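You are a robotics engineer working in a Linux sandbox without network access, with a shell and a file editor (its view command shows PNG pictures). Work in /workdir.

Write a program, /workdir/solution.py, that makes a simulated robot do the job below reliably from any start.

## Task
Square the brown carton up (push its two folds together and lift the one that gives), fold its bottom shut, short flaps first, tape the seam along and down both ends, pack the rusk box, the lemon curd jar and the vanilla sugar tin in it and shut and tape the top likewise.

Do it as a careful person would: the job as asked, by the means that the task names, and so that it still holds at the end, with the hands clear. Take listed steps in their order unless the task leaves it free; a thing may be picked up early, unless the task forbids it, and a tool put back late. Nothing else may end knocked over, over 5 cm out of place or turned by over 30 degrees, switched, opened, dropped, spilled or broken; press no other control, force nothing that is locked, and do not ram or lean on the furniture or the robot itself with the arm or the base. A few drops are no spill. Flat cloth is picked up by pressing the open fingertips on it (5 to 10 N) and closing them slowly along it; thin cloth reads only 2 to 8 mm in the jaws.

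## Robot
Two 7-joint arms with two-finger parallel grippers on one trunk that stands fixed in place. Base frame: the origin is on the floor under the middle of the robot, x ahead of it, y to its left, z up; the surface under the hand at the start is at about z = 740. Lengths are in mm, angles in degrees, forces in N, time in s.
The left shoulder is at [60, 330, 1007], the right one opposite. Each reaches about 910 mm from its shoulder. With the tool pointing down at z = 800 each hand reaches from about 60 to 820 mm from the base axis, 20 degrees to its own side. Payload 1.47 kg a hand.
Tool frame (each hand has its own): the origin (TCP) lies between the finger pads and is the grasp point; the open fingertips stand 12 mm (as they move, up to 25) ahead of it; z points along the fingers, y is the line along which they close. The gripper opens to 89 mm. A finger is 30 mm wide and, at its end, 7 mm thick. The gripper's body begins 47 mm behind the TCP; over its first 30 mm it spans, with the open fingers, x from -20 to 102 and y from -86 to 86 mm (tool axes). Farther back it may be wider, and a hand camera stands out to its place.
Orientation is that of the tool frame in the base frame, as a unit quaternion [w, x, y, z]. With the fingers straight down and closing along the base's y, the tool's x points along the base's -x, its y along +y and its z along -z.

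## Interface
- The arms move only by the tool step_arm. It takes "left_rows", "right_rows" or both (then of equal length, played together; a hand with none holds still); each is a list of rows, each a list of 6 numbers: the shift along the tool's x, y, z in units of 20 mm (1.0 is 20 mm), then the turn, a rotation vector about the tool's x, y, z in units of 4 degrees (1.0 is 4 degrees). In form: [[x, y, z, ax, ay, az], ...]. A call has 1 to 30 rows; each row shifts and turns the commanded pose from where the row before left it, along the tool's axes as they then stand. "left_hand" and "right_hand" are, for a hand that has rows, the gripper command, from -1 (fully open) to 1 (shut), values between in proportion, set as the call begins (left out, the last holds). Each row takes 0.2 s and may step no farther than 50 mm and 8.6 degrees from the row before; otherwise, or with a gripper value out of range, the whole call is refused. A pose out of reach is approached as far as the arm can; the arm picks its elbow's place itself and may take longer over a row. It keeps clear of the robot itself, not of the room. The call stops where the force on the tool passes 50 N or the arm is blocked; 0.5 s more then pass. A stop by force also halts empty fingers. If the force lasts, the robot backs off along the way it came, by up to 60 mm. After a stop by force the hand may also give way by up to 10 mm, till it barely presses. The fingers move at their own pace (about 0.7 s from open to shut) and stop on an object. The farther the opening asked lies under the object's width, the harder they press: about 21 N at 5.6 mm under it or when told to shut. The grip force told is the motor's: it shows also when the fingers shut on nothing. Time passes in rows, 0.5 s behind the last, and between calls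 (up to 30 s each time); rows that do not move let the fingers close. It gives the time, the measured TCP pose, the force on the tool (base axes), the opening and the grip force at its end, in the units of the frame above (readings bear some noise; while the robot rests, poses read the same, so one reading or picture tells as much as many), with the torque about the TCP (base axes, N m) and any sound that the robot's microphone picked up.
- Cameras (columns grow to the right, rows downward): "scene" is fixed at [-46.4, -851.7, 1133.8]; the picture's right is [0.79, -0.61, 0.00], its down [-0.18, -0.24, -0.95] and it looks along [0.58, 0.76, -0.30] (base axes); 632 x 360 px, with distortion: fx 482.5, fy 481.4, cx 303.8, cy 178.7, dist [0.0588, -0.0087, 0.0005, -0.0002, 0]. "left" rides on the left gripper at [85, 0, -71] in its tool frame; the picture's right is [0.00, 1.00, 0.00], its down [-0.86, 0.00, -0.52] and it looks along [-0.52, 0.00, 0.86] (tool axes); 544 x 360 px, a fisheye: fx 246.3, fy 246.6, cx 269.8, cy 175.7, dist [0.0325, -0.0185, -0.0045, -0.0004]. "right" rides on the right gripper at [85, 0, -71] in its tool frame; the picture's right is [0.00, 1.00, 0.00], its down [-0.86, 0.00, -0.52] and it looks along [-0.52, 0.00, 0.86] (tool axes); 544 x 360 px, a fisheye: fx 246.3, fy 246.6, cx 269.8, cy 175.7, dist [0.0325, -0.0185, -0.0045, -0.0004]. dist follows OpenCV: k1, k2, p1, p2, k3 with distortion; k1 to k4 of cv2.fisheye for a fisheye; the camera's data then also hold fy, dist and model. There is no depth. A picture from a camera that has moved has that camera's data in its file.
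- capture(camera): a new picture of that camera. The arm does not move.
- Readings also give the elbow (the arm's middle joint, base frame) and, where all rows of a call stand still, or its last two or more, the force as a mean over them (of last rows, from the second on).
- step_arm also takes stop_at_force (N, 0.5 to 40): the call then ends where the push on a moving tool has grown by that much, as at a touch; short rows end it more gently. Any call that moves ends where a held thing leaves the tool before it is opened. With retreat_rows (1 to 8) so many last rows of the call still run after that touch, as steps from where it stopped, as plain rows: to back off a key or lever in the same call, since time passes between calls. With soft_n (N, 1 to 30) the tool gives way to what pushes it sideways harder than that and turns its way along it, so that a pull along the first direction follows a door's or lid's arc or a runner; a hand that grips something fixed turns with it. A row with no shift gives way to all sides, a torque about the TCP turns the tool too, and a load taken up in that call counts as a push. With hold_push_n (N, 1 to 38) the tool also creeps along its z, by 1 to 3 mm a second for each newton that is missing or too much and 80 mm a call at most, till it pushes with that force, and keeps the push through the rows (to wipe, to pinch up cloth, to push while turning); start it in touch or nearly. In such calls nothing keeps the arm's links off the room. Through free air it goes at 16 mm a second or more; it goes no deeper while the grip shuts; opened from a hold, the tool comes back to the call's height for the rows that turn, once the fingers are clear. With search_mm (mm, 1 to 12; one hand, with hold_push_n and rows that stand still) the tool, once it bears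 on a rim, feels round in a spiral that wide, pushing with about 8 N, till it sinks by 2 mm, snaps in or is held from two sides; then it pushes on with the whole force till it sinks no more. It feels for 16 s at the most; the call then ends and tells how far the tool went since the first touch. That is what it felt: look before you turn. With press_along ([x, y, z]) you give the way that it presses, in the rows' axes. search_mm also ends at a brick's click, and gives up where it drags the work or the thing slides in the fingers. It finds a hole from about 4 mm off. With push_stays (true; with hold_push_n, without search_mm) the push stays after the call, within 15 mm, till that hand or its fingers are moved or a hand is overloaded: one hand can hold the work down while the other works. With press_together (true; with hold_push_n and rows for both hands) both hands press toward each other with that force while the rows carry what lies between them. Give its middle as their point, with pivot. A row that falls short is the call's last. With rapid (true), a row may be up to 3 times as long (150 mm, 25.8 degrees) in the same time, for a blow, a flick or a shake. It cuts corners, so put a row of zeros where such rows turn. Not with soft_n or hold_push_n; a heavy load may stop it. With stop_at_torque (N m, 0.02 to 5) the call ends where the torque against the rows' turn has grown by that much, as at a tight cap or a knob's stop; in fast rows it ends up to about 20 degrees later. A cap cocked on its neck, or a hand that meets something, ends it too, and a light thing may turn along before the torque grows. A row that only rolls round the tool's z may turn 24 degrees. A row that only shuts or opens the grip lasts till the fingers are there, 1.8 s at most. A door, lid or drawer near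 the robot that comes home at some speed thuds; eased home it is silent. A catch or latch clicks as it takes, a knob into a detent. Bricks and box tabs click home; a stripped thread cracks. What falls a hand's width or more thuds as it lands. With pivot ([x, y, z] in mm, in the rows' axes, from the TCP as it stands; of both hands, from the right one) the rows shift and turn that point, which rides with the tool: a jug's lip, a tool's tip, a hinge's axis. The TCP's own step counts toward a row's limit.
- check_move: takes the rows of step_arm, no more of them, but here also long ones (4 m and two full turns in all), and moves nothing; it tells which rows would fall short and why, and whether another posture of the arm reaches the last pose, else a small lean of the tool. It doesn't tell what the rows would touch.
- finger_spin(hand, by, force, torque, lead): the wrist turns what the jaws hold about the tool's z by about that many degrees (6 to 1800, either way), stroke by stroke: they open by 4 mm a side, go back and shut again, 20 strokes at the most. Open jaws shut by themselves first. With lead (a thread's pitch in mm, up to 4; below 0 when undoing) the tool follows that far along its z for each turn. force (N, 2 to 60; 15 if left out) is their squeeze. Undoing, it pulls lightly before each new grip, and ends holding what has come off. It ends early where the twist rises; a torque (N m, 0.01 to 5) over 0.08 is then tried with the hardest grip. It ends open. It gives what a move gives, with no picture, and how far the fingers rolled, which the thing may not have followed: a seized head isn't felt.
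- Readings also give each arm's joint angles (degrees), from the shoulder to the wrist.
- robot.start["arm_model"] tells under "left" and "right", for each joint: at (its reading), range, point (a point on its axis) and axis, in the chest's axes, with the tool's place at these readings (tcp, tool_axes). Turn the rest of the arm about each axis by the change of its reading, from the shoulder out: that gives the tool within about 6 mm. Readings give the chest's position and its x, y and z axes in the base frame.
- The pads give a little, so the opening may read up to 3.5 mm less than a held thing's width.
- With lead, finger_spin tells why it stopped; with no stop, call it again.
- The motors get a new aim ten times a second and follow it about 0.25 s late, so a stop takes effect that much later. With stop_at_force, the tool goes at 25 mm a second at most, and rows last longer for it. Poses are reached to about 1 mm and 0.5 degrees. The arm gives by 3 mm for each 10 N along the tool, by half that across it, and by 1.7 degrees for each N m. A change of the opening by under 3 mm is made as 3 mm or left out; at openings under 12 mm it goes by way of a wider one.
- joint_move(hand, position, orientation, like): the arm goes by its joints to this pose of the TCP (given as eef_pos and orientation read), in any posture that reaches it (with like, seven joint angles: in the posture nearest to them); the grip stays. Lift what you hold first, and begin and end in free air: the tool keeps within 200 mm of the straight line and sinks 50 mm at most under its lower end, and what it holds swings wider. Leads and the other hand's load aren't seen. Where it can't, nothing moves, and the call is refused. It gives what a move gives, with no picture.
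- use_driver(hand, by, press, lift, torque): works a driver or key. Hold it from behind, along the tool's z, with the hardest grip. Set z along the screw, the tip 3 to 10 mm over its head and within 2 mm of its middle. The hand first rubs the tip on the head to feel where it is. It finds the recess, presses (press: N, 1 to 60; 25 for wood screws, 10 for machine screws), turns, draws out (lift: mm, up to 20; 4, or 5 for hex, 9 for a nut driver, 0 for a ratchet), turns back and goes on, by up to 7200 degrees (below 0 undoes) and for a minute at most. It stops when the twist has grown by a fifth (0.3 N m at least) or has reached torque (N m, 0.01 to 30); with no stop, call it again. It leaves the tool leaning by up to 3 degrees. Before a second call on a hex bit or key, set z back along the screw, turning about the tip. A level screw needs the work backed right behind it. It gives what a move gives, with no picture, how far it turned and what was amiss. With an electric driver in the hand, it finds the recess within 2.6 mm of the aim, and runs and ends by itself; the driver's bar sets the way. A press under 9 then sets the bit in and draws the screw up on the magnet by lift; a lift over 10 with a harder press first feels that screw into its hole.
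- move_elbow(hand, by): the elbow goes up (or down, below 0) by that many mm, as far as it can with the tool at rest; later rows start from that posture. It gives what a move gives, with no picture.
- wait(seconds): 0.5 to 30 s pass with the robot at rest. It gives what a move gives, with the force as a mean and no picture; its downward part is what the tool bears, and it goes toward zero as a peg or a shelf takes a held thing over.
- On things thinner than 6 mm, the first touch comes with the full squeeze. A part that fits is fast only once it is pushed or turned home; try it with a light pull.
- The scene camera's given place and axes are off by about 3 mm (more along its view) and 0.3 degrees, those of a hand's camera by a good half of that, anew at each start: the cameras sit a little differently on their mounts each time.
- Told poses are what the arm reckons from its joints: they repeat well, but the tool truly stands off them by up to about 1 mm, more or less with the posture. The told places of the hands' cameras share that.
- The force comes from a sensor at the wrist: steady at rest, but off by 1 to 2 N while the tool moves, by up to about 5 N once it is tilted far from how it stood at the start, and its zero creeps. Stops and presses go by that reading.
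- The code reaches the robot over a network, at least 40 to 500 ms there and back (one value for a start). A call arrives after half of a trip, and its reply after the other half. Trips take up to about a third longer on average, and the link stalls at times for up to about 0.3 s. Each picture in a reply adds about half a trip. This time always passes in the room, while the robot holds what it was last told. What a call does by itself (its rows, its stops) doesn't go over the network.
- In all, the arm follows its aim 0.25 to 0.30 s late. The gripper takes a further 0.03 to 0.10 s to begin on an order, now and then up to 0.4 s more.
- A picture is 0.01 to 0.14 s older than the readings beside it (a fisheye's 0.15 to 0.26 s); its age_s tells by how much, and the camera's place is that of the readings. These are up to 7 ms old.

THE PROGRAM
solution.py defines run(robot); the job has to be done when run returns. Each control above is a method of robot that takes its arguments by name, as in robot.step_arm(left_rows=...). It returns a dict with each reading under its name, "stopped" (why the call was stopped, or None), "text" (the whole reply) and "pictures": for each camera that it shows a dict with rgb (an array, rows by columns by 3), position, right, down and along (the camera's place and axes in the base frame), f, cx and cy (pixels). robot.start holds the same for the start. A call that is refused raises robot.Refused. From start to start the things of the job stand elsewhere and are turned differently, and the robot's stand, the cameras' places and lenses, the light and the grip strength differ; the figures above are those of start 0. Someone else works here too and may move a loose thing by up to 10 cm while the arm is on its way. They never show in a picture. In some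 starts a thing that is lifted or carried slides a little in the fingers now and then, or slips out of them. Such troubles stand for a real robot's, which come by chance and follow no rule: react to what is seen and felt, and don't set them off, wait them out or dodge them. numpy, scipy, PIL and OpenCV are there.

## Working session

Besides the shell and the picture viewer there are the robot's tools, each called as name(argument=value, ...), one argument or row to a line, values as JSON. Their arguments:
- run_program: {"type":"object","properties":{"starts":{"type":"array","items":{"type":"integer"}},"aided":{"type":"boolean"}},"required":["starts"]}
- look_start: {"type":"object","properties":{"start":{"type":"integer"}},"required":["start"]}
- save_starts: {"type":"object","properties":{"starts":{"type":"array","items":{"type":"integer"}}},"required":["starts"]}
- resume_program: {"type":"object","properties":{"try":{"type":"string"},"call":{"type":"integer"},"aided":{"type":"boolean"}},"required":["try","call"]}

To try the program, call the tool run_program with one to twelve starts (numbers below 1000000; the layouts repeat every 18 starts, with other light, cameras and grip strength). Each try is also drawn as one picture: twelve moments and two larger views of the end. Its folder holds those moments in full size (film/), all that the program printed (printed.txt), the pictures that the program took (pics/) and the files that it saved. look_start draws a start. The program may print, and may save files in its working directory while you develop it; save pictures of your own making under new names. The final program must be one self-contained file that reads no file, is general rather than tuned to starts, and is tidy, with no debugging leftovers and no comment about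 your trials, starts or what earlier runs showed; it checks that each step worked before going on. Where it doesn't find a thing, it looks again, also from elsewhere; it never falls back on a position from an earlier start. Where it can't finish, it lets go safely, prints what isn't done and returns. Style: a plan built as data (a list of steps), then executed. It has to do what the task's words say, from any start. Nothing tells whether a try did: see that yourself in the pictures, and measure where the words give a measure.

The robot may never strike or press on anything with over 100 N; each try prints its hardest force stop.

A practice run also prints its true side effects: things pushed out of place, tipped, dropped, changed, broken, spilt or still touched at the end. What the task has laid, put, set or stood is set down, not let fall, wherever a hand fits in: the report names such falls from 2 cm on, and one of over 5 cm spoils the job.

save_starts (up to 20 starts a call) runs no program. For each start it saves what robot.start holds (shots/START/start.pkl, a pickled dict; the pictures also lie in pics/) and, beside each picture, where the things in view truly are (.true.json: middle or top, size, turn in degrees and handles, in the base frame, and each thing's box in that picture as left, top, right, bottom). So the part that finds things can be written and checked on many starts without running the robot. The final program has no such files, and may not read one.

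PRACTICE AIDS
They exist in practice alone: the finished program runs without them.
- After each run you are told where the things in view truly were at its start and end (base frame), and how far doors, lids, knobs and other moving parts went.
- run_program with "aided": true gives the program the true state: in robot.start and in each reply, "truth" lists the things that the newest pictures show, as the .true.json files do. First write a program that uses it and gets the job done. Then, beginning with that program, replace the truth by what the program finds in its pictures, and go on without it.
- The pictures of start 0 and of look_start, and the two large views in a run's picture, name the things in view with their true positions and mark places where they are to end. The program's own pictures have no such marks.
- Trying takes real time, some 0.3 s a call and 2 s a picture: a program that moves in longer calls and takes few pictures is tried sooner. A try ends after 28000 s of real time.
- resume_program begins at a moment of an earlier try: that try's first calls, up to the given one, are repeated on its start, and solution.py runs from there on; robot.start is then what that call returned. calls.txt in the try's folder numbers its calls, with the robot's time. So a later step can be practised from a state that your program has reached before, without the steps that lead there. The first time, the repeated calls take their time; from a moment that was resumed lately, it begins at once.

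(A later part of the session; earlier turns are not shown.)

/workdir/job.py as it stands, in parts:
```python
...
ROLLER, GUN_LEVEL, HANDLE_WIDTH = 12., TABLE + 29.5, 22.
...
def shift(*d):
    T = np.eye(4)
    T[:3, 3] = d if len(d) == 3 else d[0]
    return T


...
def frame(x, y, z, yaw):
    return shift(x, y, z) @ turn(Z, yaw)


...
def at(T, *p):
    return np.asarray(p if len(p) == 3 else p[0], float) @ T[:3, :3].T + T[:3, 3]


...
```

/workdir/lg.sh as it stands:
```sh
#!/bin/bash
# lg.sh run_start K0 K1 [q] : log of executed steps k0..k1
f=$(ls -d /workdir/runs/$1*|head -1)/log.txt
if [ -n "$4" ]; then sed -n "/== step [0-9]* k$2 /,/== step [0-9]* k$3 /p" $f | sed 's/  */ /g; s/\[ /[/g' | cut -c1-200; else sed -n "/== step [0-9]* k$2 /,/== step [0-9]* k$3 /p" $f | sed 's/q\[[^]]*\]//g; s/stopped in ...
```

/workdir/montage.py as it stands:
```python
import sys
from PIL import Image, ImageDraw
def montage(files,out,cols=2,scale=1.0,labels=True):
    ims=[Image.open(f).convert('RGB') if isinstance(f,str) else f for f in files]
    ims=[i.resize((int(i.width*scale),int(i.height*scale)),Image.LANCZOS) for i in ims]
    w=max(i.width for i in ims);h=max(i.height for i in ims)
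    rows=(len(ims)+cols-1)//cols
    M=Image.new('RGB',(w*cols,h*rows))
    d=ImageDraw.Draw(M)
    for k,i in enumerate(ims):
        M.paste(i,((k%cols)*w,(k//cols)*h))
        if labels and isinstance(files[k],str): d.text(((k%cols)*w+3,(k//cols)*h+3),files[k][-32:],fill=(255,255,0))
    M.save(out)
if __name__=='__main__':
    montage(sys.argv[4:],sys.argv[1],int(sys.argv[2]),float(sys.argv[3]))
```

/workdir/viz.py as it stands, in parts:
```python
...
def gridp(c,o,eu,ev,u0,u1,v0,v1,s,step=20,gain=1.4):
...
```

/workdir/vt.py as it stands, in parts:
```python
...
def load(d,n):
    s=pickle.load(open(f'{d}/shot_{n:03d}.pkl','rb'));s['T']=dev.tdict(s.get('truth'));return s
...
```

run_program(
  starts=[3,4,8,17],
  aided=true,
)

```text
start 3: the program ran to its end; ended at 348 s after 162 calls; force stops 0; side effects: none; picture: runs/061_start3/film.png
truly, at the start (base frame, mm): brown carton middle [421.0, -54.0, 742.0], turned -94.0 degrees; rusk box middle [457.0, 310.0, 770.0], turned -50.0 degrees; brown carton inside top [376.0, -51.0, 818.0], turned -94.0 degrees; lemon curd jar middle [379.0, 264.0, 772.0], turned -53.0 degrees; vanilla sugar tin middle [319.0, 193.0, 770.0], turned -53.0 degrees; brown carton back wall middle [411.0, -204.0, 751.0], turned to 178.0 degrees (shut 90.0, open 0.0); brown carton back top flap middle [499.0, -209.0, 751.0], turned to 0.0 degrees (shut 90.0, open 0.0); brown carton front top flap middle [509.0, -60.0, 742.0], turned to 0.0 degrees (shut 90.0, open 0.0); brown carton left wall middle [423.0, -19.0, 748.0], turned to 2.0 degrees (shut 90.0, open 0.0); brown carton left top flap middle [508.0, -25.0, 748.0], turned to 0.0 degrees (shut 90.0, open 0.0); brown carton back bottom flap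 middle [322.0, -198.0, 751.0], turned to 0.0 degrees (shut 90.0, open 0.0); gift board middle [385.0, 256.0, 745.0], turned -53.0 degrees; brown carton front bottom flap middle [332.0, -48.0, 742.0], turned to 0.0 degrees (shut 90.0, open 0.0); brown carton left bottom flap middle [338.0, -13.0, 748.0], turned to 0.0 degrees (shut 90.0, open 0.0); red tape gun middle [416.0, -454.0, 769.0], turned 15.0 degrees; carton leaflet middle [736.0, 146.0, 873.0], turned -97.0 degrees
truly, at the end (base frame, mm): brown carton middle [346.0, -93.0, 866.0], turned -108.0 degrees; rusk box middle [457.0, 310.0, 770.0], turned -50.0 degrees; brown carton inside top [419.0, -117.0, 911.0], turned -108.0 degrees; lemon curd jar middle [379.0, 264.0, 772.0], turned -53.0 degrees; vanilla sugar tin middle [319.0, 193.0, 770.0], turned -53.0 degrees; red tape gun middle [307.0, -400.0, 788.0], turned 14.0 degrees; brown carton right bottom flap middle [384.0, -225.0, 951.0], turned to 0.0 degrees (shut 90.0, open 0.0); brown carton right wall middle [384.0, -225.0, 866.0], turned to 88.7 degrees (shut 90.0, open 0.0); checked napkin middle [525.0, -694.0, 758.0], its own corners [[562.0, -661.0, 741.0], [621.0, -752.0, 741.0], [537.0, -791.0, 741.0], [395.0, -585.0, 741.0]], 28% lying open; brown carton right top flap middle [384.0, -225.0, 782.0], turned to -0.0 degrees (shut 90.0, open 0.0); brown carton back bottom flap middle [491.0, -143.0, 955.0], turned to 0.1 degrees (shut 90.0, open 0.0); gift board middle [385.0, 256.0, 745.0], turned -53.0 degrees; brown carton back wall middle [491.0, -143.0, 866.0], turned to 91.3 degrees (shut 90.0, open 0.0); brown carton front bottom flap middle [346.0, -93.0, 955.0], turned to 0.1 degrees (shut 90.0, open 0.0); brown carton back top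 flap middle [491.0, -143.0, 778.0], turned to -0.0 degrees (shut 90.0, open 0.0)
truly, parts that move: brown carton back wall turns from 90 (shut) to 0 (open) degrees: 178 at the start, 45 to 178 on the way, 91.3 at the end; brown carton back top flap turns from 90 (shut) to 0 (open) degrees: 0 at the start, 0 to 0.1 on the way, -0 at the end; brown carton front top flap turns from 90 (shut) to 0 (open) degrees: 0 at the start, 0 to 0.3 on the way, 0.3 at the end; brown carton left wall turns from 90 (shut) to 0 (open) degrees: 2 at the start, 2 to 135 on the way, 88.7 at the end; brown carton left top flap turns from 90 (shut) to 0 (open) degrees: 0 at the start, 0 to 0 on the way, 0 at the end; brown carton back bottom flap turns from 90 (shut) to 0 (open) degrees: 0 at the start, 0 to 0.1 on the way, 0.1 at the end; brown carton front bottom flap turns from 90 (shut) to 0 (open) degrees: 0 at the start, 0 to 0.2 on the way, 0.1 at the end; brown carton left bottom flap turns from 90 (shut) to 0 (open) degrees: 0 at the start, 0 to 0 on the way, 0 at the end
== step 6 k10 (resume call 162) park
Could not park: the tape gun is nowhere to be seen.
Could not park: the tape gun is nowhere to be seen.
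Could not park: the tape gun is nowhere to be seen.
Could not park: the tape gun is nowhere to be seen.

start 4: the program ran to its end; ended at 343 s after 144 calls; force stops 0; side effects: none; picture: runs/061_start4/film.png
truly, at the start (base frame, mm): brown carton middle [508.0, -181.0, 742.0], turned -66.0 degrees; rusk box middle [490.0, 55.0, 770.0], turned 127.0 degrees; brown carton inside top [467.0, -199.0, 818.0], turned -66.0 degrees; lemon curd jar middle [571.0, 96.0, 772.0], turned 124.0 degrees; vanilla sugar tin middle [635.0, 163.0, 770.0], turned 124.0 degrees; gift board middle [565.0, 105.0, 745.0], turned 124.0 degrees; brown carton left bottom flap middle [416.0, -183.0, 748.0], turned to 0.0 degrees (shut 90.0, open 0.0); brown carton front bottom flap middle [427.0, -217.0, 742.0], turned to 0.0 degrees (shut 90.0, open 0.0); brown carton back bottom flap middle [487.0, -354.0, 751.0], turned to 0.0 degrees (shut 90.0, open 0.0); brown carton left wall middle [494.0, -149.0, 748.0], turned to 2.0 degrees (shut 90.0, open 0.0); brown carton back wall middle [568.0, -319.0, 751.0], turned to 178.0 degrees (shut 90.0, open 0.0); brown carton left top flap middle [572.0, -115.0, 748.0], turned to 0.0 degrees (shut 90.0, open 0.0); brown carton front top flap middle [590.0, -146.0, 742.0], turned to 0.0 degrees (shut 90.0, open 0.0); brown carton back top flap middle [649.0, -283.0, 751.0], turned to 0.0 degrees (shut 90.0, open 0.0)
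truly, at the end (base frame, mm): brown carton middle [350.0, -143.0, 866.0], turned -94.0 degrees; rusk box middle [490.0, 55.0, 770.0], turned 127.0 degrees; brown carton inside top [426.0, -148.0, 911.0], turned -94.0 degrees; lemon curd jar middle [571.0, 96.0, 772.0], turned 124.0 degrees; vanilla sugar tin middle [635.0, 163.0, 770.0], turned 124.0 degrees; brown carton right bottom flap middle [419.0, -260.0, 951.0], turned to -0.0 degrees (shut 90.0, open 0.0); brown carton right wall middle [419.0, -260.0, 866.0], turned to 89.6 degrees (shut 90.0, open 0.0); red tape gun middle [459.0, -311.0, 767.0], turned 2.0 degrees; brown carton right top flap middle [419.0, -259.0, 782.0], turned to 1.4 degrees (shut 90.0, open 0.0); brown carton front bottom flap middle [350.0, -143.0, 955.0], turned to 0.3 degrees (shut 90.0, open 0.0); brown carton back bottom flap middle [503.0, -154.0, 955.0], turned to 0.1 degrees (shut 90.0, open 0.0); brown carton back wall middle [503.0, -154.0, 866.0], turned to 90.4 degrees (shut 90.0, open 0.0); brown carton front top flap middle [350.0, -143.0, 778.0], turned to 0.7 degrees (shut 90.0, open 0.0); brown carton back top flap middle [503.0, -154.0, 778.0], turned to 0.8 degrees (shut 90.0, open 0.0)
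truly, parts that move: brown carton left bottom flap turns from 90 (shut) to 0 (open) degrees: 0 at the start, 0 to 0 on the way, 0 at the end; brown carton front bottom flap turns from 90 (shut) to 0 (open) degrees: 0 at the start, 0 to 0.7 on the way, 0.3 at the end; brown carton back bottom flap turns from 90 (shut) to 0 (open) degrees: 0 at the start, 0 to 0.1 on the way, 0.1 at the end; brown carton left wall turns from 90 (shut) to 0 (open) degrees: 2 at the start, 2 to 135 on the way, 89.6 at the end; brown carton back wall turns from 90 (shut) to 0 (open) degrees: 178 at the start, 45 to 178 on the way, 90.4 at the end; brown carton left top flap turns from 90 (shut) to 0 (open) degrees: 0 at the start, 0 to 1.5 on the way, 1.5 at the end; brown carton front top flap turns from 90 (shut) to 0 (open) degrees: 0 at the start, 0 to 1.7 on the way, 0.7 at the end; brown carton back top flap turns from 90 (shut) to 0 (open) degrees: 0 at the start, 0 to 0.8 on the way, 0.8 at the end
== step 6 k10 (resume call 144) park
Could not park: a hand met something on its way.
Could not park: a hand met something on its way.
Could not park: a hand met something on its way.
Could not park: a hand met something on its way.

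start 8: the program ran to its end; ended at 411 s after 205 calls; force stops 0; side effects: none; picture: runs/061_start8/film.png
truly, at the start (base frame, mm): brown carton middle [498.0, -124.0, 742.0], turned -121.0 degrees; rusk box middle [620.0, 194.0, 770.0], turned -90.0 degrees; brown carton inside top [460.0, -100.0, 818.0], turned -121.0 degrees; lemon curd jar middle [531.0, 210.0, 772.0], turned -93.0 degrees; vanilla sugar tin middle [440.0, 195.0, 770.0], turned -93.0 degrees; brown carton back wall middle [420.0, -252.0, 751.0], turned to 178.0 degrees (shut 90.0, open 0.0); brown carton back bottom flap middle [344.0, -205.0, 751.0], turned to 0.0 degrees (shut 90.0, open 0.0); brown carton front bottom flap middle [422.0, -77.0, 742.0], turned to 0.0 degrees (shut 90.0, open 0.0); brown carton left wall middle [516.0, -94.0, 748.0], turned to 2.0 degrees (shut 90.0, open 0.0); brown carton left bottom flap middle [444.0, -49.0, 748.0], turned to 0.0 degrees (shut 90.0, open 0.0); brown carton back top flap middle [496.0, -298.0, 751.0], turned to 0.0 degrees (shut 90.0, open 0.0); brown carton front top flap middle [574.0, -170.0, 742.0], turned to 0.0 degrees (shut 90.0, open 0.0); brown carton left top flap middle [589.0, -138.0, 748.0], turned to 0.0 degrees (shut 90.0, open 0.0); gift board middle [530.0, 200.0, 745.0], turned -93.0 degrees; red tape gun middle [538.0, -469.0, 769.0], turned 8.0 degrees
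truly, at the end (base frame, mm): brown carton middle [332.0, -52.0, 866.0], turned -117.0 degrees; rusk box middle [620.0, 194.0, 770.0], turned -90.0 degrees; brown carton inside top [400.0, -87.0, 911.0], turned -117.0 degrees; lemon curd jar middle [531.0, 210.0, 772.0], turned -93.0 degrees; vanilla sugar tin middle [440.0, 195.0, 770.0], turned -93.0 degrees; brown carton right bottom flap middle [349.0, -186.0, 951.0], turned to -0.1 degrees (shut 90.0, open 0.0); brown carton right wall middle [349.0, -186.0, 866.0], turned to 90.5 degrees (shut 90.0, open 0.0); brown carton back bottom flap middle [469.0, -121.0, 955.0], turned to 0.1 degrees (shut 90.0, open 0.0); brown carton right top flap middle [349.0, -185.0, 782.0], turned to 0.6 degrees (shut 90.0, open 0.0); red tape gun middle [693.0, -474.0, 767.0], turned 5.0 degrees; brown carton back wall middle [469.0, -121.0, 866.0], turned to 89.5 degrees (shut 90.0, open 0.0); checked napkin middle [625.0, -744.0, 758.0], its own corners [[662.0, -711.0, 741.0], [721.0, -802.0, 741.0], [637.0, -841.0, 741.0], [495.0, -635.0, 741.0]], 28% lying open; gift board middle [530.0, 200.0, 745.0], turned -93.0 degrees
truly, parts that move: brown carton back wall turns from 90 (shut) to 0 (open) degrees: 178 at the start, 45 to 178 on the way, 89.5 at the end; brown carton back bottom flap turns from 90 (shut) to 0 (open) degrees: 0 at the start, 0 to 0.1 on the way, 0.1 at the end; brown carton front bottom flap turns from 90 (shut) to 0 (open) degrees: 0 at the start, 0 to 0.3 on the way, 0.2 at the end; brown carton left wall turns from 90 (shut) to 0 (open) degrees: 2 at the start, 2 to 135 on the way, 90.5 at the end; brown carton left bottom flap turns from 90 (shut) to 0 (open) degrees: 0 at the start, 0 to 0.1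 on the way, 0.1 at the end; brown carton back top flap turns from 90 (shut) to 0 (open) degrees: 0 at the start, -0.3 to 0.1 on the way, -0.3 at the end; brown carton front top flap turns from 90 (shut) to 0 (open) degrees: 0 at the start, 0 to 2.4 on the way, 1.4 at the end; brown carton left top flap turns from 90 (shut) to 0 (open) degrees: 0 at the start, 0 to 0.1 on the way, 0.1 at the end
== step 6 k10 (resume call 205) park
Could not park: the tape gun is no longer where it was.
Could not park: the tape gun is no longer where it was.
Could not park: the tape gun is no longer where it was.
Could not park: the tape gun is no longer where it was.

start 17: the program ran to its end; ended at 632 s after 261 calls; force stops 0; side effects: none; picture: runs/061_start17/film.png
truly, at the start (base frame, mm): brown carton middle [361.0, -94.0, 742.0], turned -92.0 degrees; rusk box middle [431.0, 275.0, 770.0], turned 30.0 degrees; brown carton inside top [316.0, -92.0, 818.0], turned -92.0 degrees; lemon curd jar middle [464.0, 190.0, 772.0], turned 27.0 degrees; vanilla sugar tin middle [523.0, 119.0, 770.0], turned 27.0 degrees; brown carton front top flap middle [449.0, -98.0, 742.0], turned to 0.0 degrees (shut 90.0, open 0.0); brown carton left top flap middle [447.0, -63.0, 748.0], turned to 0.0 degrees (shut 90.0, open 0.0); gift board middle [473.0, 195.0, 745.0], turned 27.0 degrees; brown carton back top flap middle [443.0, -248.0, 751.0], turned to 0.0 degrees (shut 90.0, open 0.0); brown carton left wall middle [362.0, -59.0, 748.0], turned to 2.0 degrees (shut 90.0, open 0.0); brown carton back wall middle [354.0, -244.0, 751.0], turned to 178.0 degrees (shut 90.0, open 0.0); brown carton left bottom flap middle [277.0, -55.0, 748.0], turned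 to 0.0 degrees (shut 90.0, open 0.0); brown carton front bottom flap middle [272.0, -90.0, 742.0], turned to 0.0 degrees (shut 90.0, open 0.0); brown carton back bottom flap middle [265.0, -240.0, 751.0], turned to 0.0 degrees (shut 90.0, open 0.0); carton leaflet middle [776.0, 60.0, 873.0], turned -99.0 degrees; red tape gun middle [424.0, -493.0, 769.0], turned -11.0 degrees
truly, at the end (base frame, mm): brown carton middle [309.0, -42.0, 866.0], turned -99.0 degrees; rusk box middle [431.0, 275.0, 770.0], turned 30.0 degrees; brown carton inside top [385.0, -55.0, 911.0], turned -99.0 degrees; lemon curd jar middle [464.0, 190.0, 772.0], turned 27.0 degrees; vanilla sugar tin middle [523.0, 119.0, 770.0], turned 27.0 degrees; brown carton right bottom flap middle [365.0, -171.0, 951.0], turned to 0.2 degrees (shut 90.0, open 0.0); brown carton right wall middle [366.0, -171.0, 866.0], turned to 85.3 degrees (shut 90.0, open 0.0); red tape gun middle [456.0, -227.0, 767.0], turned -4.0 degrees; checked napkin middle [530.0, -749.0, 757.0], its own corners [[577.0, -718.0, 741.0], [619.0, -812.0, 741.0], [537.0, -841.0, 741.0], [399.0, -633.0, 741.0]], 28% lying open; brown carton right top flap middle [366.0, -170.0, 782.0], turned to 1.4 degrees (shut 90.0, open 0.0); gift board middle [473.0, 195.0, 745.0], turned 27.0 degrees; brown carton back bottom flap middle [458.0, -79.0, 955.0], turned to 0.1 degrees (shut 90.0, open 0.0)
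truly, parts that move: brown carton front top flap turns from 90 (shut) to 0 (open) degrees: 0 at the start, 0 to 1.6 on the way, 1.5 at the end; brown carton left top flap turns from 90 (shut) to 0 (open) degrees: 0 at the start, 0 to 3 on the way, 3 at the end; brown carton back top flap turns from 90 (shut) to 0 (open) degrees: 0 at the start, -0.1 to 0.1 on the way, 0.1 at the end; brown carton left wall turns from 90 (shut) to 0 (open) degrees: 2 at the start, 2 to 135 on the way, 85.3 at the end; brown carton back wall turns from 90 (shut) to 0 (open) degrees: 178 at the start, 45 to 178 on the way, 94.7 at the end; brown carton left bottom flap turns from 90 (shut) to 0 (open) degrees: 0 at the start, 0 to 0.1 on the way, 0.1 at the end; brown carton front bottom flap turns from 90 (shut) to 0 (open) degrees: 0 at the start, 0 to 0.3 on the way, 0.2 at the end; brown carton back bottom flap turns from 90 (shut) to 0 (open) degrees: 0 at the start, 0 to 0.1 on the way, 0.1 at the end
== step 10 k14 (resume call 261) park
Could not park: the tape gun is no longer where it was.
Could not park: the tape gun is no longer where it was.
Could not park: the right hand fell short by 168 mm and 0 degrees.
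Could not park: a hand met something on its way.
```

```bash
cd /workdir; for s in 3 4 8 17; do echo == $s; grep -h "DROP\|^== step [5-9]\|^== step 1[0-9]" runs/061_start$s/log.txt | cut -c1-130 | grep -v "park" | grep DROP; done; ./lg.sh 061_start4 6 7 q | cut -c1-150; ./lg.sh 061_start8 6 7 | cut -c1-120
```

```text
== 3
DROP 19 36 [ 400. -501. 1029.] [ 444. -392. 1075.] ([307.0, -400.0, 788.0], 14.0, 90) [346.0, -93.0, 866.0] -108.0 90 bB
== 4
DROP 16 38 [ 398. -500. 1027.] [ 489. -469. 1005.] ([459.0, -311.0, 767.0], 2.0, 175) [349.0, -143.0, 866.0] -94.0 90 bB
== 8
DROP 18 37 [ 399. -499. 1026.] [ 466. -408. 1040.] ([421.0, -265.0, 767.0], 23.0, 176) [332.0, -53.0, 866.0] -117.0 90 bB
== 17
DROP 15 37 [ 398. -499. 1027.] [ 497. -439.  993.] ([434.0, -247.0, 767.0], 8.0, 176) [336.0, -95.0, 866.0] -85.0 90 bBf
DROP 11 37 [ 398. -502. 1027.] [ 547. -470.  943.] ([537.0, -514.0, 769.0], 11.0, 0) [336.0, -93.0, 866.0] -85.0 90 bBf
DROP 20 37 [ 399. -500. 1028.] [ 444. -402. 1074.] ([456.0, -227.0, 767.0], -4.0, 176) [310.0, -42.0, 866.0] -99.0 90 bBf
== step 6 k6 (resume call 103) park
 #105 t275 step8 r:[384 -330 1080] F[0.5 0.8 0.8] w32 q[15 -43 -10 138 -9 71 8] 
 SEE#107 tape gun 0.38 [610 -318 770] 2 err [9.6 38.5 0.4] | 0.1s
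 SEE#107 upturned tape gun 0.64 [598 -248 770] 3 err [-0.5 8. 1.5] | 0.1s
 #108 t279 step7 r:[341 -230 1031] F[0.5 0.8 0.5] w32 q[20 -48 2 149 -3 66 19] 
 #109 t281 step4 r:[342 -230 1018] F[0.6 0.9 1.6] w32 q[20 -48 2 151 -3 64 19] stopped in row 3 (right hand): the force on the tool changed by as much
TROUBLE a hand met something on its way | [851, 791, 787, 647, 627, 371, 376, 48] row 3 (right hand): the force on the tool changed by as much as was 
 TRUE [349.0, -143.0, 866.0] -94.0 90 bBf=0 btf=1 bw=90 fBf=0 ftf=1 lBf=0 lw=90 rBf=-0 rtf=1 rw=90 rusk box:[490.0, 55.0, 770.0]127.0,0 lemon curd jar
 TRUE [349.0, -143.0, 866.0] -94.0 90 bBf=0 btf=1 bw=90 fBf=0 ftf=1 lBf=0 lw=90 rBf=-0 rtf=1 rw=90 rusk box:[490.0, 55.0, 770.0]127.0,0 lemon curd jar
Could not park: a hand met something on its way.
 #112 t283 step2 l:[400 500 1045] F[-0.3 0.3 -0.1] w46 q[-51 -21 21 123 7 76 -33] r:[338 -230 1032] F[0.5 0.8 0.2] w32 q[20 -49 2 149 -3 66 19] 
 #113 t285 step7 l:[400 500 1030] F[-0.4 0.2 0.1] w46 q[-51 -21 21 126 7 74 -33] 
 #114 t289 step13 r:[401 -500 1029] F[0.6 0.7 0.3] w32 q[10 -22 -31 125 -12 74 -17] 
== step 6 k7 (resume call 114) park
== step 6 k6 (resume call 107) park
 #109 s8 r:[383 -330 1081] F[0.8 -0.3 0. ] w32 
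 SEE#111 tape gun 0.37 [543 -240 770] 21 err [-19.2 25.7 -1.5] | 0.1s
 SEE#111 upturned tape gun 0.58 [520 -179 770] 21 err [-17. -9.6 -1.5] | 0.1s
 SEE#111 tape gun 0.37 [543 -240 770] 21 err [-19.2 25.7 -1.5] | 0.3s
 SEE#111 upturned tape gun 0.57 [528 -157 770] 26 err [-0.9 6.9 2.8] | 0.2s
 #112 s7 r:[278 -211 1029] F[0.7 -0.5 0. ] w32 
 #113 t253 move0 r:[278 -211 1030] F[0.5 -0.1 0. ] w32 
 #114 s4 r:[278 -211 993] F[0.3 0. -0.1] w32 
 SEE#116 tape gun 0.41 [540 -229 770] 22 err [-17.7 36.7 -0.6] | 0.1s
 SEE#116 upturned tape gun 0.62 [537 -160 770] 22 err [6.7 0.7 -0.7] | 0.1s
 #117 s7 r:[308 -262 1030] F[0.7 0.1 0. ] w32 
 #118 s4 r:[308 -262 994] F[0.6 -0.2 0.1] w32 
 SEE#120 tape gun 0.40 [563 -221 770] 23 err [7. 35.8 0.1] | 0.1s
 SEE#120 upturned tape gun 0.65 [536 -158 770] 24 err [6.4 2.8 0.5] | 0.1s
 #121 s7 r:[289 -230 1030] F[0.5 -0.3 -0.1] w32 
 #122 s4 r:[289 -230 995] F[0.4 -0.1 0. ] w32 
 SEE#124 tape gun 0.42 [562 -219 770] 23 err [6.7 38. -0.3] | 0.1s
 SEE#124 upturned tape gun 0.70 [536 -158 770] 23 err [6.4 3.4 -0.3] | 0.1s
 #125 s7 r:[314 -287 1030] F[0.2 0. -0.4] w32 
 #126 s4 r:[314 -287 993] F[0.1 -0.1 0.2] w32 
 SEE#128 tape gun 0.42 [563 -220 770] 23 err [6.7 36. 0.1] | 0.1s
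 SEE#128 upturned tape gun 0.68 [535 -157 770] 24 err [5.6 3.9 0.7] | 0.1s
 #129 s7 r:[315 -290 981] F[0.4 -0.3 -0.1] w50 
 #130 s16 r:[315 -290 830] F[0.4 -0.3 -0.2] w50 
 SEE#132 upturned tape gun 0.35 [538 -164 770] 22 err [5.3 -3.4 -0.9] | 0.0s
 #133 s7 r:[315 -290 769] F[0.1 -0.2 0.2] w50 
 #134 s1 r:[315 -290 769] F[0.9 -0.4 -0.3] w22 
 #135 s23 r:[584 -467 770] F[-0.5 0. 1.4] w22 
 #136 s1 r:[584 -467 770] F[0.2 -0.3 0.1] w45 
 #137 s2 r:[585 -466 840] F[0.2 -0.3 0.1] w45 
 #138 s11 r:[578 -402 1030] F[0.4 0.1 -0.3] w45 
 #139 s4 r:[578 -402 995] F[0.6 -0.2 0.2] w45 
 SEE#141 tape gun 0.42 [818 -472 770] 5 err [-17.2 41.2 0.5] | 0.1s
 SEE#141 upturned tape gun 0.70 [835 -408 770] 5 err [5.4 3. -0.3] | 0.1s
 #142 s7 r:[583 -462 1030] F[0.5 0.2 -0.4] w45 
 #143 s4 r:[583 -462 994] F[0.4 -0.1 0.1] w45 
 SEE#145 tape gun 0.39 [818 -476 770] 5 err [-17.3 37.3 0.4] | 0.1s
 SEE#145 upturned tape gun 0.66 [828 -410 770] 5 err [-1.6 1.9 0.3] | 0.1s
 #146 s7 r:[556 -467 981] F[0.8 -0.1 0.1] w50 
 #147 s16 r:[555 -467 830] F[0.3 -0.5 -0.2] w50 
 SEE#149 upturned tape gun 0.48 [814 -415 770] 5 err [-16. -2.2 -0.5] | 0.0s
TROUBLE the tape gun is no longer where it was | [855, 828, 809, 48] , 45.2, -30.6] right_elbow: [210.9, -323, 1263.9] c
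 TRUE [332, -52, 866.0] -117.0 90 bBf=0 btf=-0 bw=90 rBf=-0 rtf=1 rw=90 rusk box:[620, 194, 770.0]-90,0 lemon curd jar:[
 TRUE [332, -52, 866.0] -117.0 90 bBf=0 btf=-0 bw=90 rBf=-0 rtf=1 rw=90 rusk box:[620, 194, 770.0]-90,0 lemon curd jar:[
Could not park: the tape gun is no longer where it was.
 #152 s9 l:[400 500 1044] F[0.4 -0.5 -0.1] w45 r:[556 -468 1001] F[0.8 -0.1 -0.3] w50 
 #153 s7 l:[400 500 1030] F[0.6 -0.3 0.5] w45 
 #154 s7 r:[400 -501 1030] F[0.3 -0.5 -0.3] w50 
== step 6 k7 (resume call 154) park
```

```bash
cd /workdir; grep "SEE" runs/061_start3/log.txt | grep -i "gun" | sed -n 4,30p | cut -c1-90 | awk 'NR%2==0'| head -8; cat viz.py | head -40; grep "SEE" runs/061_start17/log.txt | grep  "upturned" | cut -c1-90 | awk '$5>0.4' | head -30
```

```text
   SEE#90 tape gun 0.92 [ 846 -502  770] 6 err [2.8 4.4 1. ] |  0.1s
   SEE#109 tape gun 0.11 [ 714 -630  770] 2 err [ 198.2 -271.5  -12.4] |  0.1s
   SEE#109 tape gun 0.16 [ 330 -539  770] 171 err [-153.2  -89.8  157. ] |  0.2s
   SEE#112 tape gun 0.24 [ 440 -348  770] 28 err [-0.4 68.4 13.8] |  0.1s
   SEE#112 tape gun 0.25 [ 432 -329  770] 34 err [-3.1 89.6 19.9] |  0.3s
   SEE#115 tape gun 0.16 [ 687 -769  770] -13 err [ 138.1 -399.4  -27. ] |  0.1s
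   SEE#115 tape gun 0.16 [ 687 -769  770] -13 err [ 138.1 -399.4  -27. ] |  0.1s
   SEE#123 tape gun 0.14 [ 600 -706  770] -20 err [  69.1 -317.2  -34.5] |  0.1s
from cam import *
from montage import montage
from PIL import ImageDraw
def gridp(c,o,eu,ev,u0,u1,v0,v1,s,step=20,gain=1.4):
    o,eu,ev=map(lambda a:np.array(a,float),(o,eu,ev))
    im=Image.fromarray(plane(c,o+eu*u0+ev*v1,eu,-ev,int((u1-u0)/s),int((v1-v0)/s),s))
    im=Image.eval(im,lambda v:min(255,int(v*gain)));d=ImageDraw.Draw(im)
    us=range(int(np.ceil(u0/step)*step),int(u1),step);vs=range(int(np.ceil(v0/step)*step),int(v1),step)
    for x in us:
        for y in vs:
            u,v=(x-u0)/s,(v1-y)/s;d.ellipse([u-1,v-1,u+1,v+1],fill=(0,255,255))
        d.text(((x-u0)/s,0),str(x),fill=(255,0,0))
    for y in vs: d.text((0,(v1-y)/s-5),str(y),fill=(255,0,0))
    return im
   SEE#17 upturned tape gun 0.67 [ 567 -502  770] -11 err [  0.6 -32.5  -0.1] |  0.1s
   SEE#86 upturned tape gun 0.67 [ 841 -498  770] 4 err [  0.8 -34.7  -0.7] |  0.1s
   SEE#103 upturned tape gun 0.63 [ 563 -170  770] 11 err [-3.4  7.4  2.7] |  0.1s
   SEE#114 upturned tape gun 0.73 [ 568 -173  770] 8 err [ 1.  4. -0.] |  0.1s
   SEE#127 upturned tape gun 0.73 [ 837 -437  770] 5 err [3.1 5.5 0.1] |  0.1s
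   SEE#131 upturned tape gun 0.71 [ 834 -440  770] 5 err [-0.8  2.8  0.2] |  0.1s
   SEE#135 upturned tape gun 0.50 [ 817 -441  770] 5 err [-17.3   2.7   0.5] |  0.0s
   SEE#144 upturned tape gun 0.74 [ 837 -437  770] 5 err [ 3.3  5.2 -0.1] |  0.1s
   SEE#148 upturned tape gun 0.70 [ 833 -440  770] 5 err [-0.9  2.5  0.2] |  0.1s
   SEE#152 upturned tape gun 0.48 [ 845 -439  770] 5 err [11.1  2.1  0.3] |  0.0s
   SEE#161 upturned tape gun 0.74 [ 837 -437  770] 5 err [ 3.1  5.3 -0.1] |  0.1s
   SEE#165 upturned tape gun 0.69 [ 838 -437  770] 6 err [3.9 4.8 0.7] |  0.1s
   SEE#169 upturned tape gun 0.47 [ 847 -439  770] 5 err [12.6  1.8  0.2] |  0.0s
   SEE#187 upturned tape gun 0.60 [ 586 -537  770] -15 err [-23.4  52.   16.8] |  0.1s
   SEE#187 upturned tape gun 0.61 [ 561 -605  770] -33 err [ -7.6 -19.3  -0.5] |  0.4s
   SEE#191 upturned tape gun 0.74 [ 559 -623  770] -33 err [  0.2 -34.7  -0.8] |  0.1s
   SEE#204 upturned tape gun 0.67 [ 841 -496  770] 5 err [  0.6 -33.5  -0.3] |  0.1s
   SEE#220 upturned tape gun 0.55 [ 676 -476  770] 6 err [  2.5 -39.3  -4.7] |  0.1s
   SEE#224 upturned tape gun 0.67 [ 673 -470  770] 11 err [  0.9 -33.1   0.1] |  0.1s
   SEE#237 upturned tape gun 0.66 [ 840 -495  770] 5 err [  0.8 -35.9  -1.1] |  0.1s
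   SEE#253 upturned tape gun 0.70 [ 599 -180  770] -2 err [-2.5  6.2  1.9] |  0.1s
```

```bash
cd /workdir; sed -n '/#166 /,/#200 /p' runs/061_start17/log.txt | sed 's/  */ /g; s/\[ /[/g' | cut -c1-130 | grep -v "SEE.* tape gun 0.[0-4]"; cat > tmp/t9.py <<'E'
import sys;sys.path.insert(0,'/workdir')
from vt import *
import viz
s=load('runs/061_start17',161);c=s['T']['red tape gun'];G=frame(*c['centre'][:2],GUN_LEVEL,c['yaw'])@shift(141.5,50.5,0)
a=viz.gridp(s['pic'],at(G,0,0,26),G[:3,0],G[:3,1],-320,50,-130,40,.5)
ims=[a]
for n in (112,):
    s=load('runs/061_start3',n);ims.append(Image.fromarray(s['pic']['rgb']).resize((816,540),Image.LANCZOS))
s=load('runs/061_start17',169);ims.append(Image.fromarray(s['pic']['rgb']))
o=Image.new('RGB',(1560,720));o.paste(ims[0],(0,0));o.paste(ims[1],(744,0));o.paste(ims[2],(0,350));o.save('tmp/v.png')
E
python tmp/t9.py
```

```text
 #166 t411 step7 r:[566 -498 980] F[0. 0.5 0.3] w50 q[16 15 -39 100 10 69 -31] 
 #167 t418 step16 r:[566 -498 829] F[-0.1 0.5 0.1] w50 q[12 26 -33 112 18 48 -37] 
 #170 t423 step6 r:[567 -498 769] F[-0.3 0.5 0.3] w50 q[10 33 -30 112 25 41 -41] 
 #171 t425 step1 r:[567 -498 770] F[-0.8 0.1 0.7] w22 q[10 33 -30 113 25 41 -40] 
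 #172 t432 step30 r:[567 -497 1060] F[-0.5 0.4 -4. ] w22 q[13 14 -37 88 8 82 -30] 
 #173 t433 step1 r:[568 -498 1069] F[-0.2 0.5 -4.2] w22 q[13 14 -37 86 8 83 -30] 
 #174 t439 step25 r:[663 -464 1070] F[-0.4 0.4 -3.9] w22 q[16 44 -59 52 36 99 137] 
 #175 t442 step20 r:[691 -472 1070] F[-0.1 0.4 -4.1] w22 q[-4 54 -43 22 36 109 145] 
TROUBLE the right hand fell short by 168 mm and 0 degrees | [855, 838, 371, 376, 280, 59, 249] allow a turn about the tool's z of:
 TRUE [336.0, -93.0, 866.0] -85.0 90 rBf=-0 rw=91 rusk box:[431.0, 275.0, 770.0]30.0,0 lemon curd jar:[464.0, 190.0, 772.0]27.0,0 
 TRUE [336.0, -93.0, 866.0] -85.0 90 rBf=-0 rw=91 rusk box:[431.0, 275.0, 770.0]30.0,0 lemon curd jar:[464.0, 190.0, 772.0]27.0,0 
Could not park: the right hand fell short by 168 mm and 0 degrees.
 #178 t445 step2 l:[400 500 1045] F[0. -0.2 0.3] w45 q[-14 -19 -11 123 -4 76 -24] 
 #179 t448 step30 r:[691 -472 1020] F[0.1 0.9 -3.6] w22 q[9 47 -48 50 33 94 139] stopped in row 12 (right hand): the force on the 
 #180 t450 step1 r:[689 -471 1019] F[-0.2 0.9 -0.7] w35 q[11 46 -49 53 33 92 139] 
 #181 t451 step1 r:[689 -472 1000] F[-0.7 0.7 -1.8] w35 q[13 46 -49 58 32 89 138] 
 #182 t453 step7 l:[400 500 1030] F[0.1 -0.4 0.5] w45 q[-14 -20 -11 126 -4 73 -23] 
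 #183 t459 step25 r:[401 -500 1030] F[-0.2 0.5 0.2] w34 q[28 -29 -45 125 -20 77 -8] 
 #184 t461 move0 r:[400 -500 1030] F[-0.3 0.3 0.3] w34 q[5 -22 -27 126 -10 74 -18] 
== step 6 k9 (resume call 184) park
 #185 t464 step8 r:[385 -330 1080] F[0.1 -0.2 -0.4] w34 q[8 -42 -6 138 -5 70 5] 
 SEE#187 tape gun 0.55 [536 -659 770] -31 err [-0.3 23.4 1.5] | 0.1s
 SEE#187 upturned tape gun 0.60 [586 -537 770] -15 err [-23.4 52. 16.8] | 0.1s
 SEE#187 tape gun 0.74 [513 -679 770] -38 err [-9.1 -5.8 -5.7] | 0.5s
 SEE#187 upturned tape gun 0.61 [561 -605 770] -33 err [-7.6 -19.3 -0.5] | 0.4s
 #188 t469 step7 r:[327 -505 1030] F[-0.5 0.2 -0.1] w34 q[-11 -46 -18 147 -15 64 10] 
 #189 t472 step4 r:[328 -504 994] F[-0.1 -0.3 -0.2] w34 q[-12 -46 -18 152 -16 58 10] 
 SEE#191 tape gun 0.91 [525 -677 770] -32 err [-0.7 1.9 -0.3] | 0.1s
 SEE#191 upturned tape gun 0.74 [559 -623 770] -33 err [0.2 -34.7 -0.8] | 0.1s
 #192 t476 step7 r:[377 -545 980] F[0. 0.5 0.6] w50 q[-7 -19 -25 132 -8 66 5] 
 #193 t484 step16 r:[377 -544 830] F[-0.5 0.2 0.2] w50 q[-6 -3 -28 146 -2 37 0] 
 SEE#195 tape gun 0.67 [525 -679 770] -33 err [1. 0. -0.6] | 0.0s
 #196 t489 step7 r:[376 -544 770] F[-0.3 0.4 0.4] w50 q[-7 8 -26 147 8 26 -8] 
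 #197 t491 step1 r:[376 -544 770] F[-1.3 0.2 0.3] w22 q[-7 8 -26 147 8 26 -7] 
 #198 t496 step20 r:[647 -547 770] F[-0.8 0.6 0.1] w22 q[-10 45 -12 86 11 51 -31] 
 #199 t497 step1 r:[647 -548 770] F[-0.3 0.3 0.1] w45 q[-11 45 -12 87 11 50 -32] 
 #200 t498 step2 r:[647 -547 840] F[-0.2 0.4 -0.3] w45 q[-10 38 -13 85 10 58 -31] 
```

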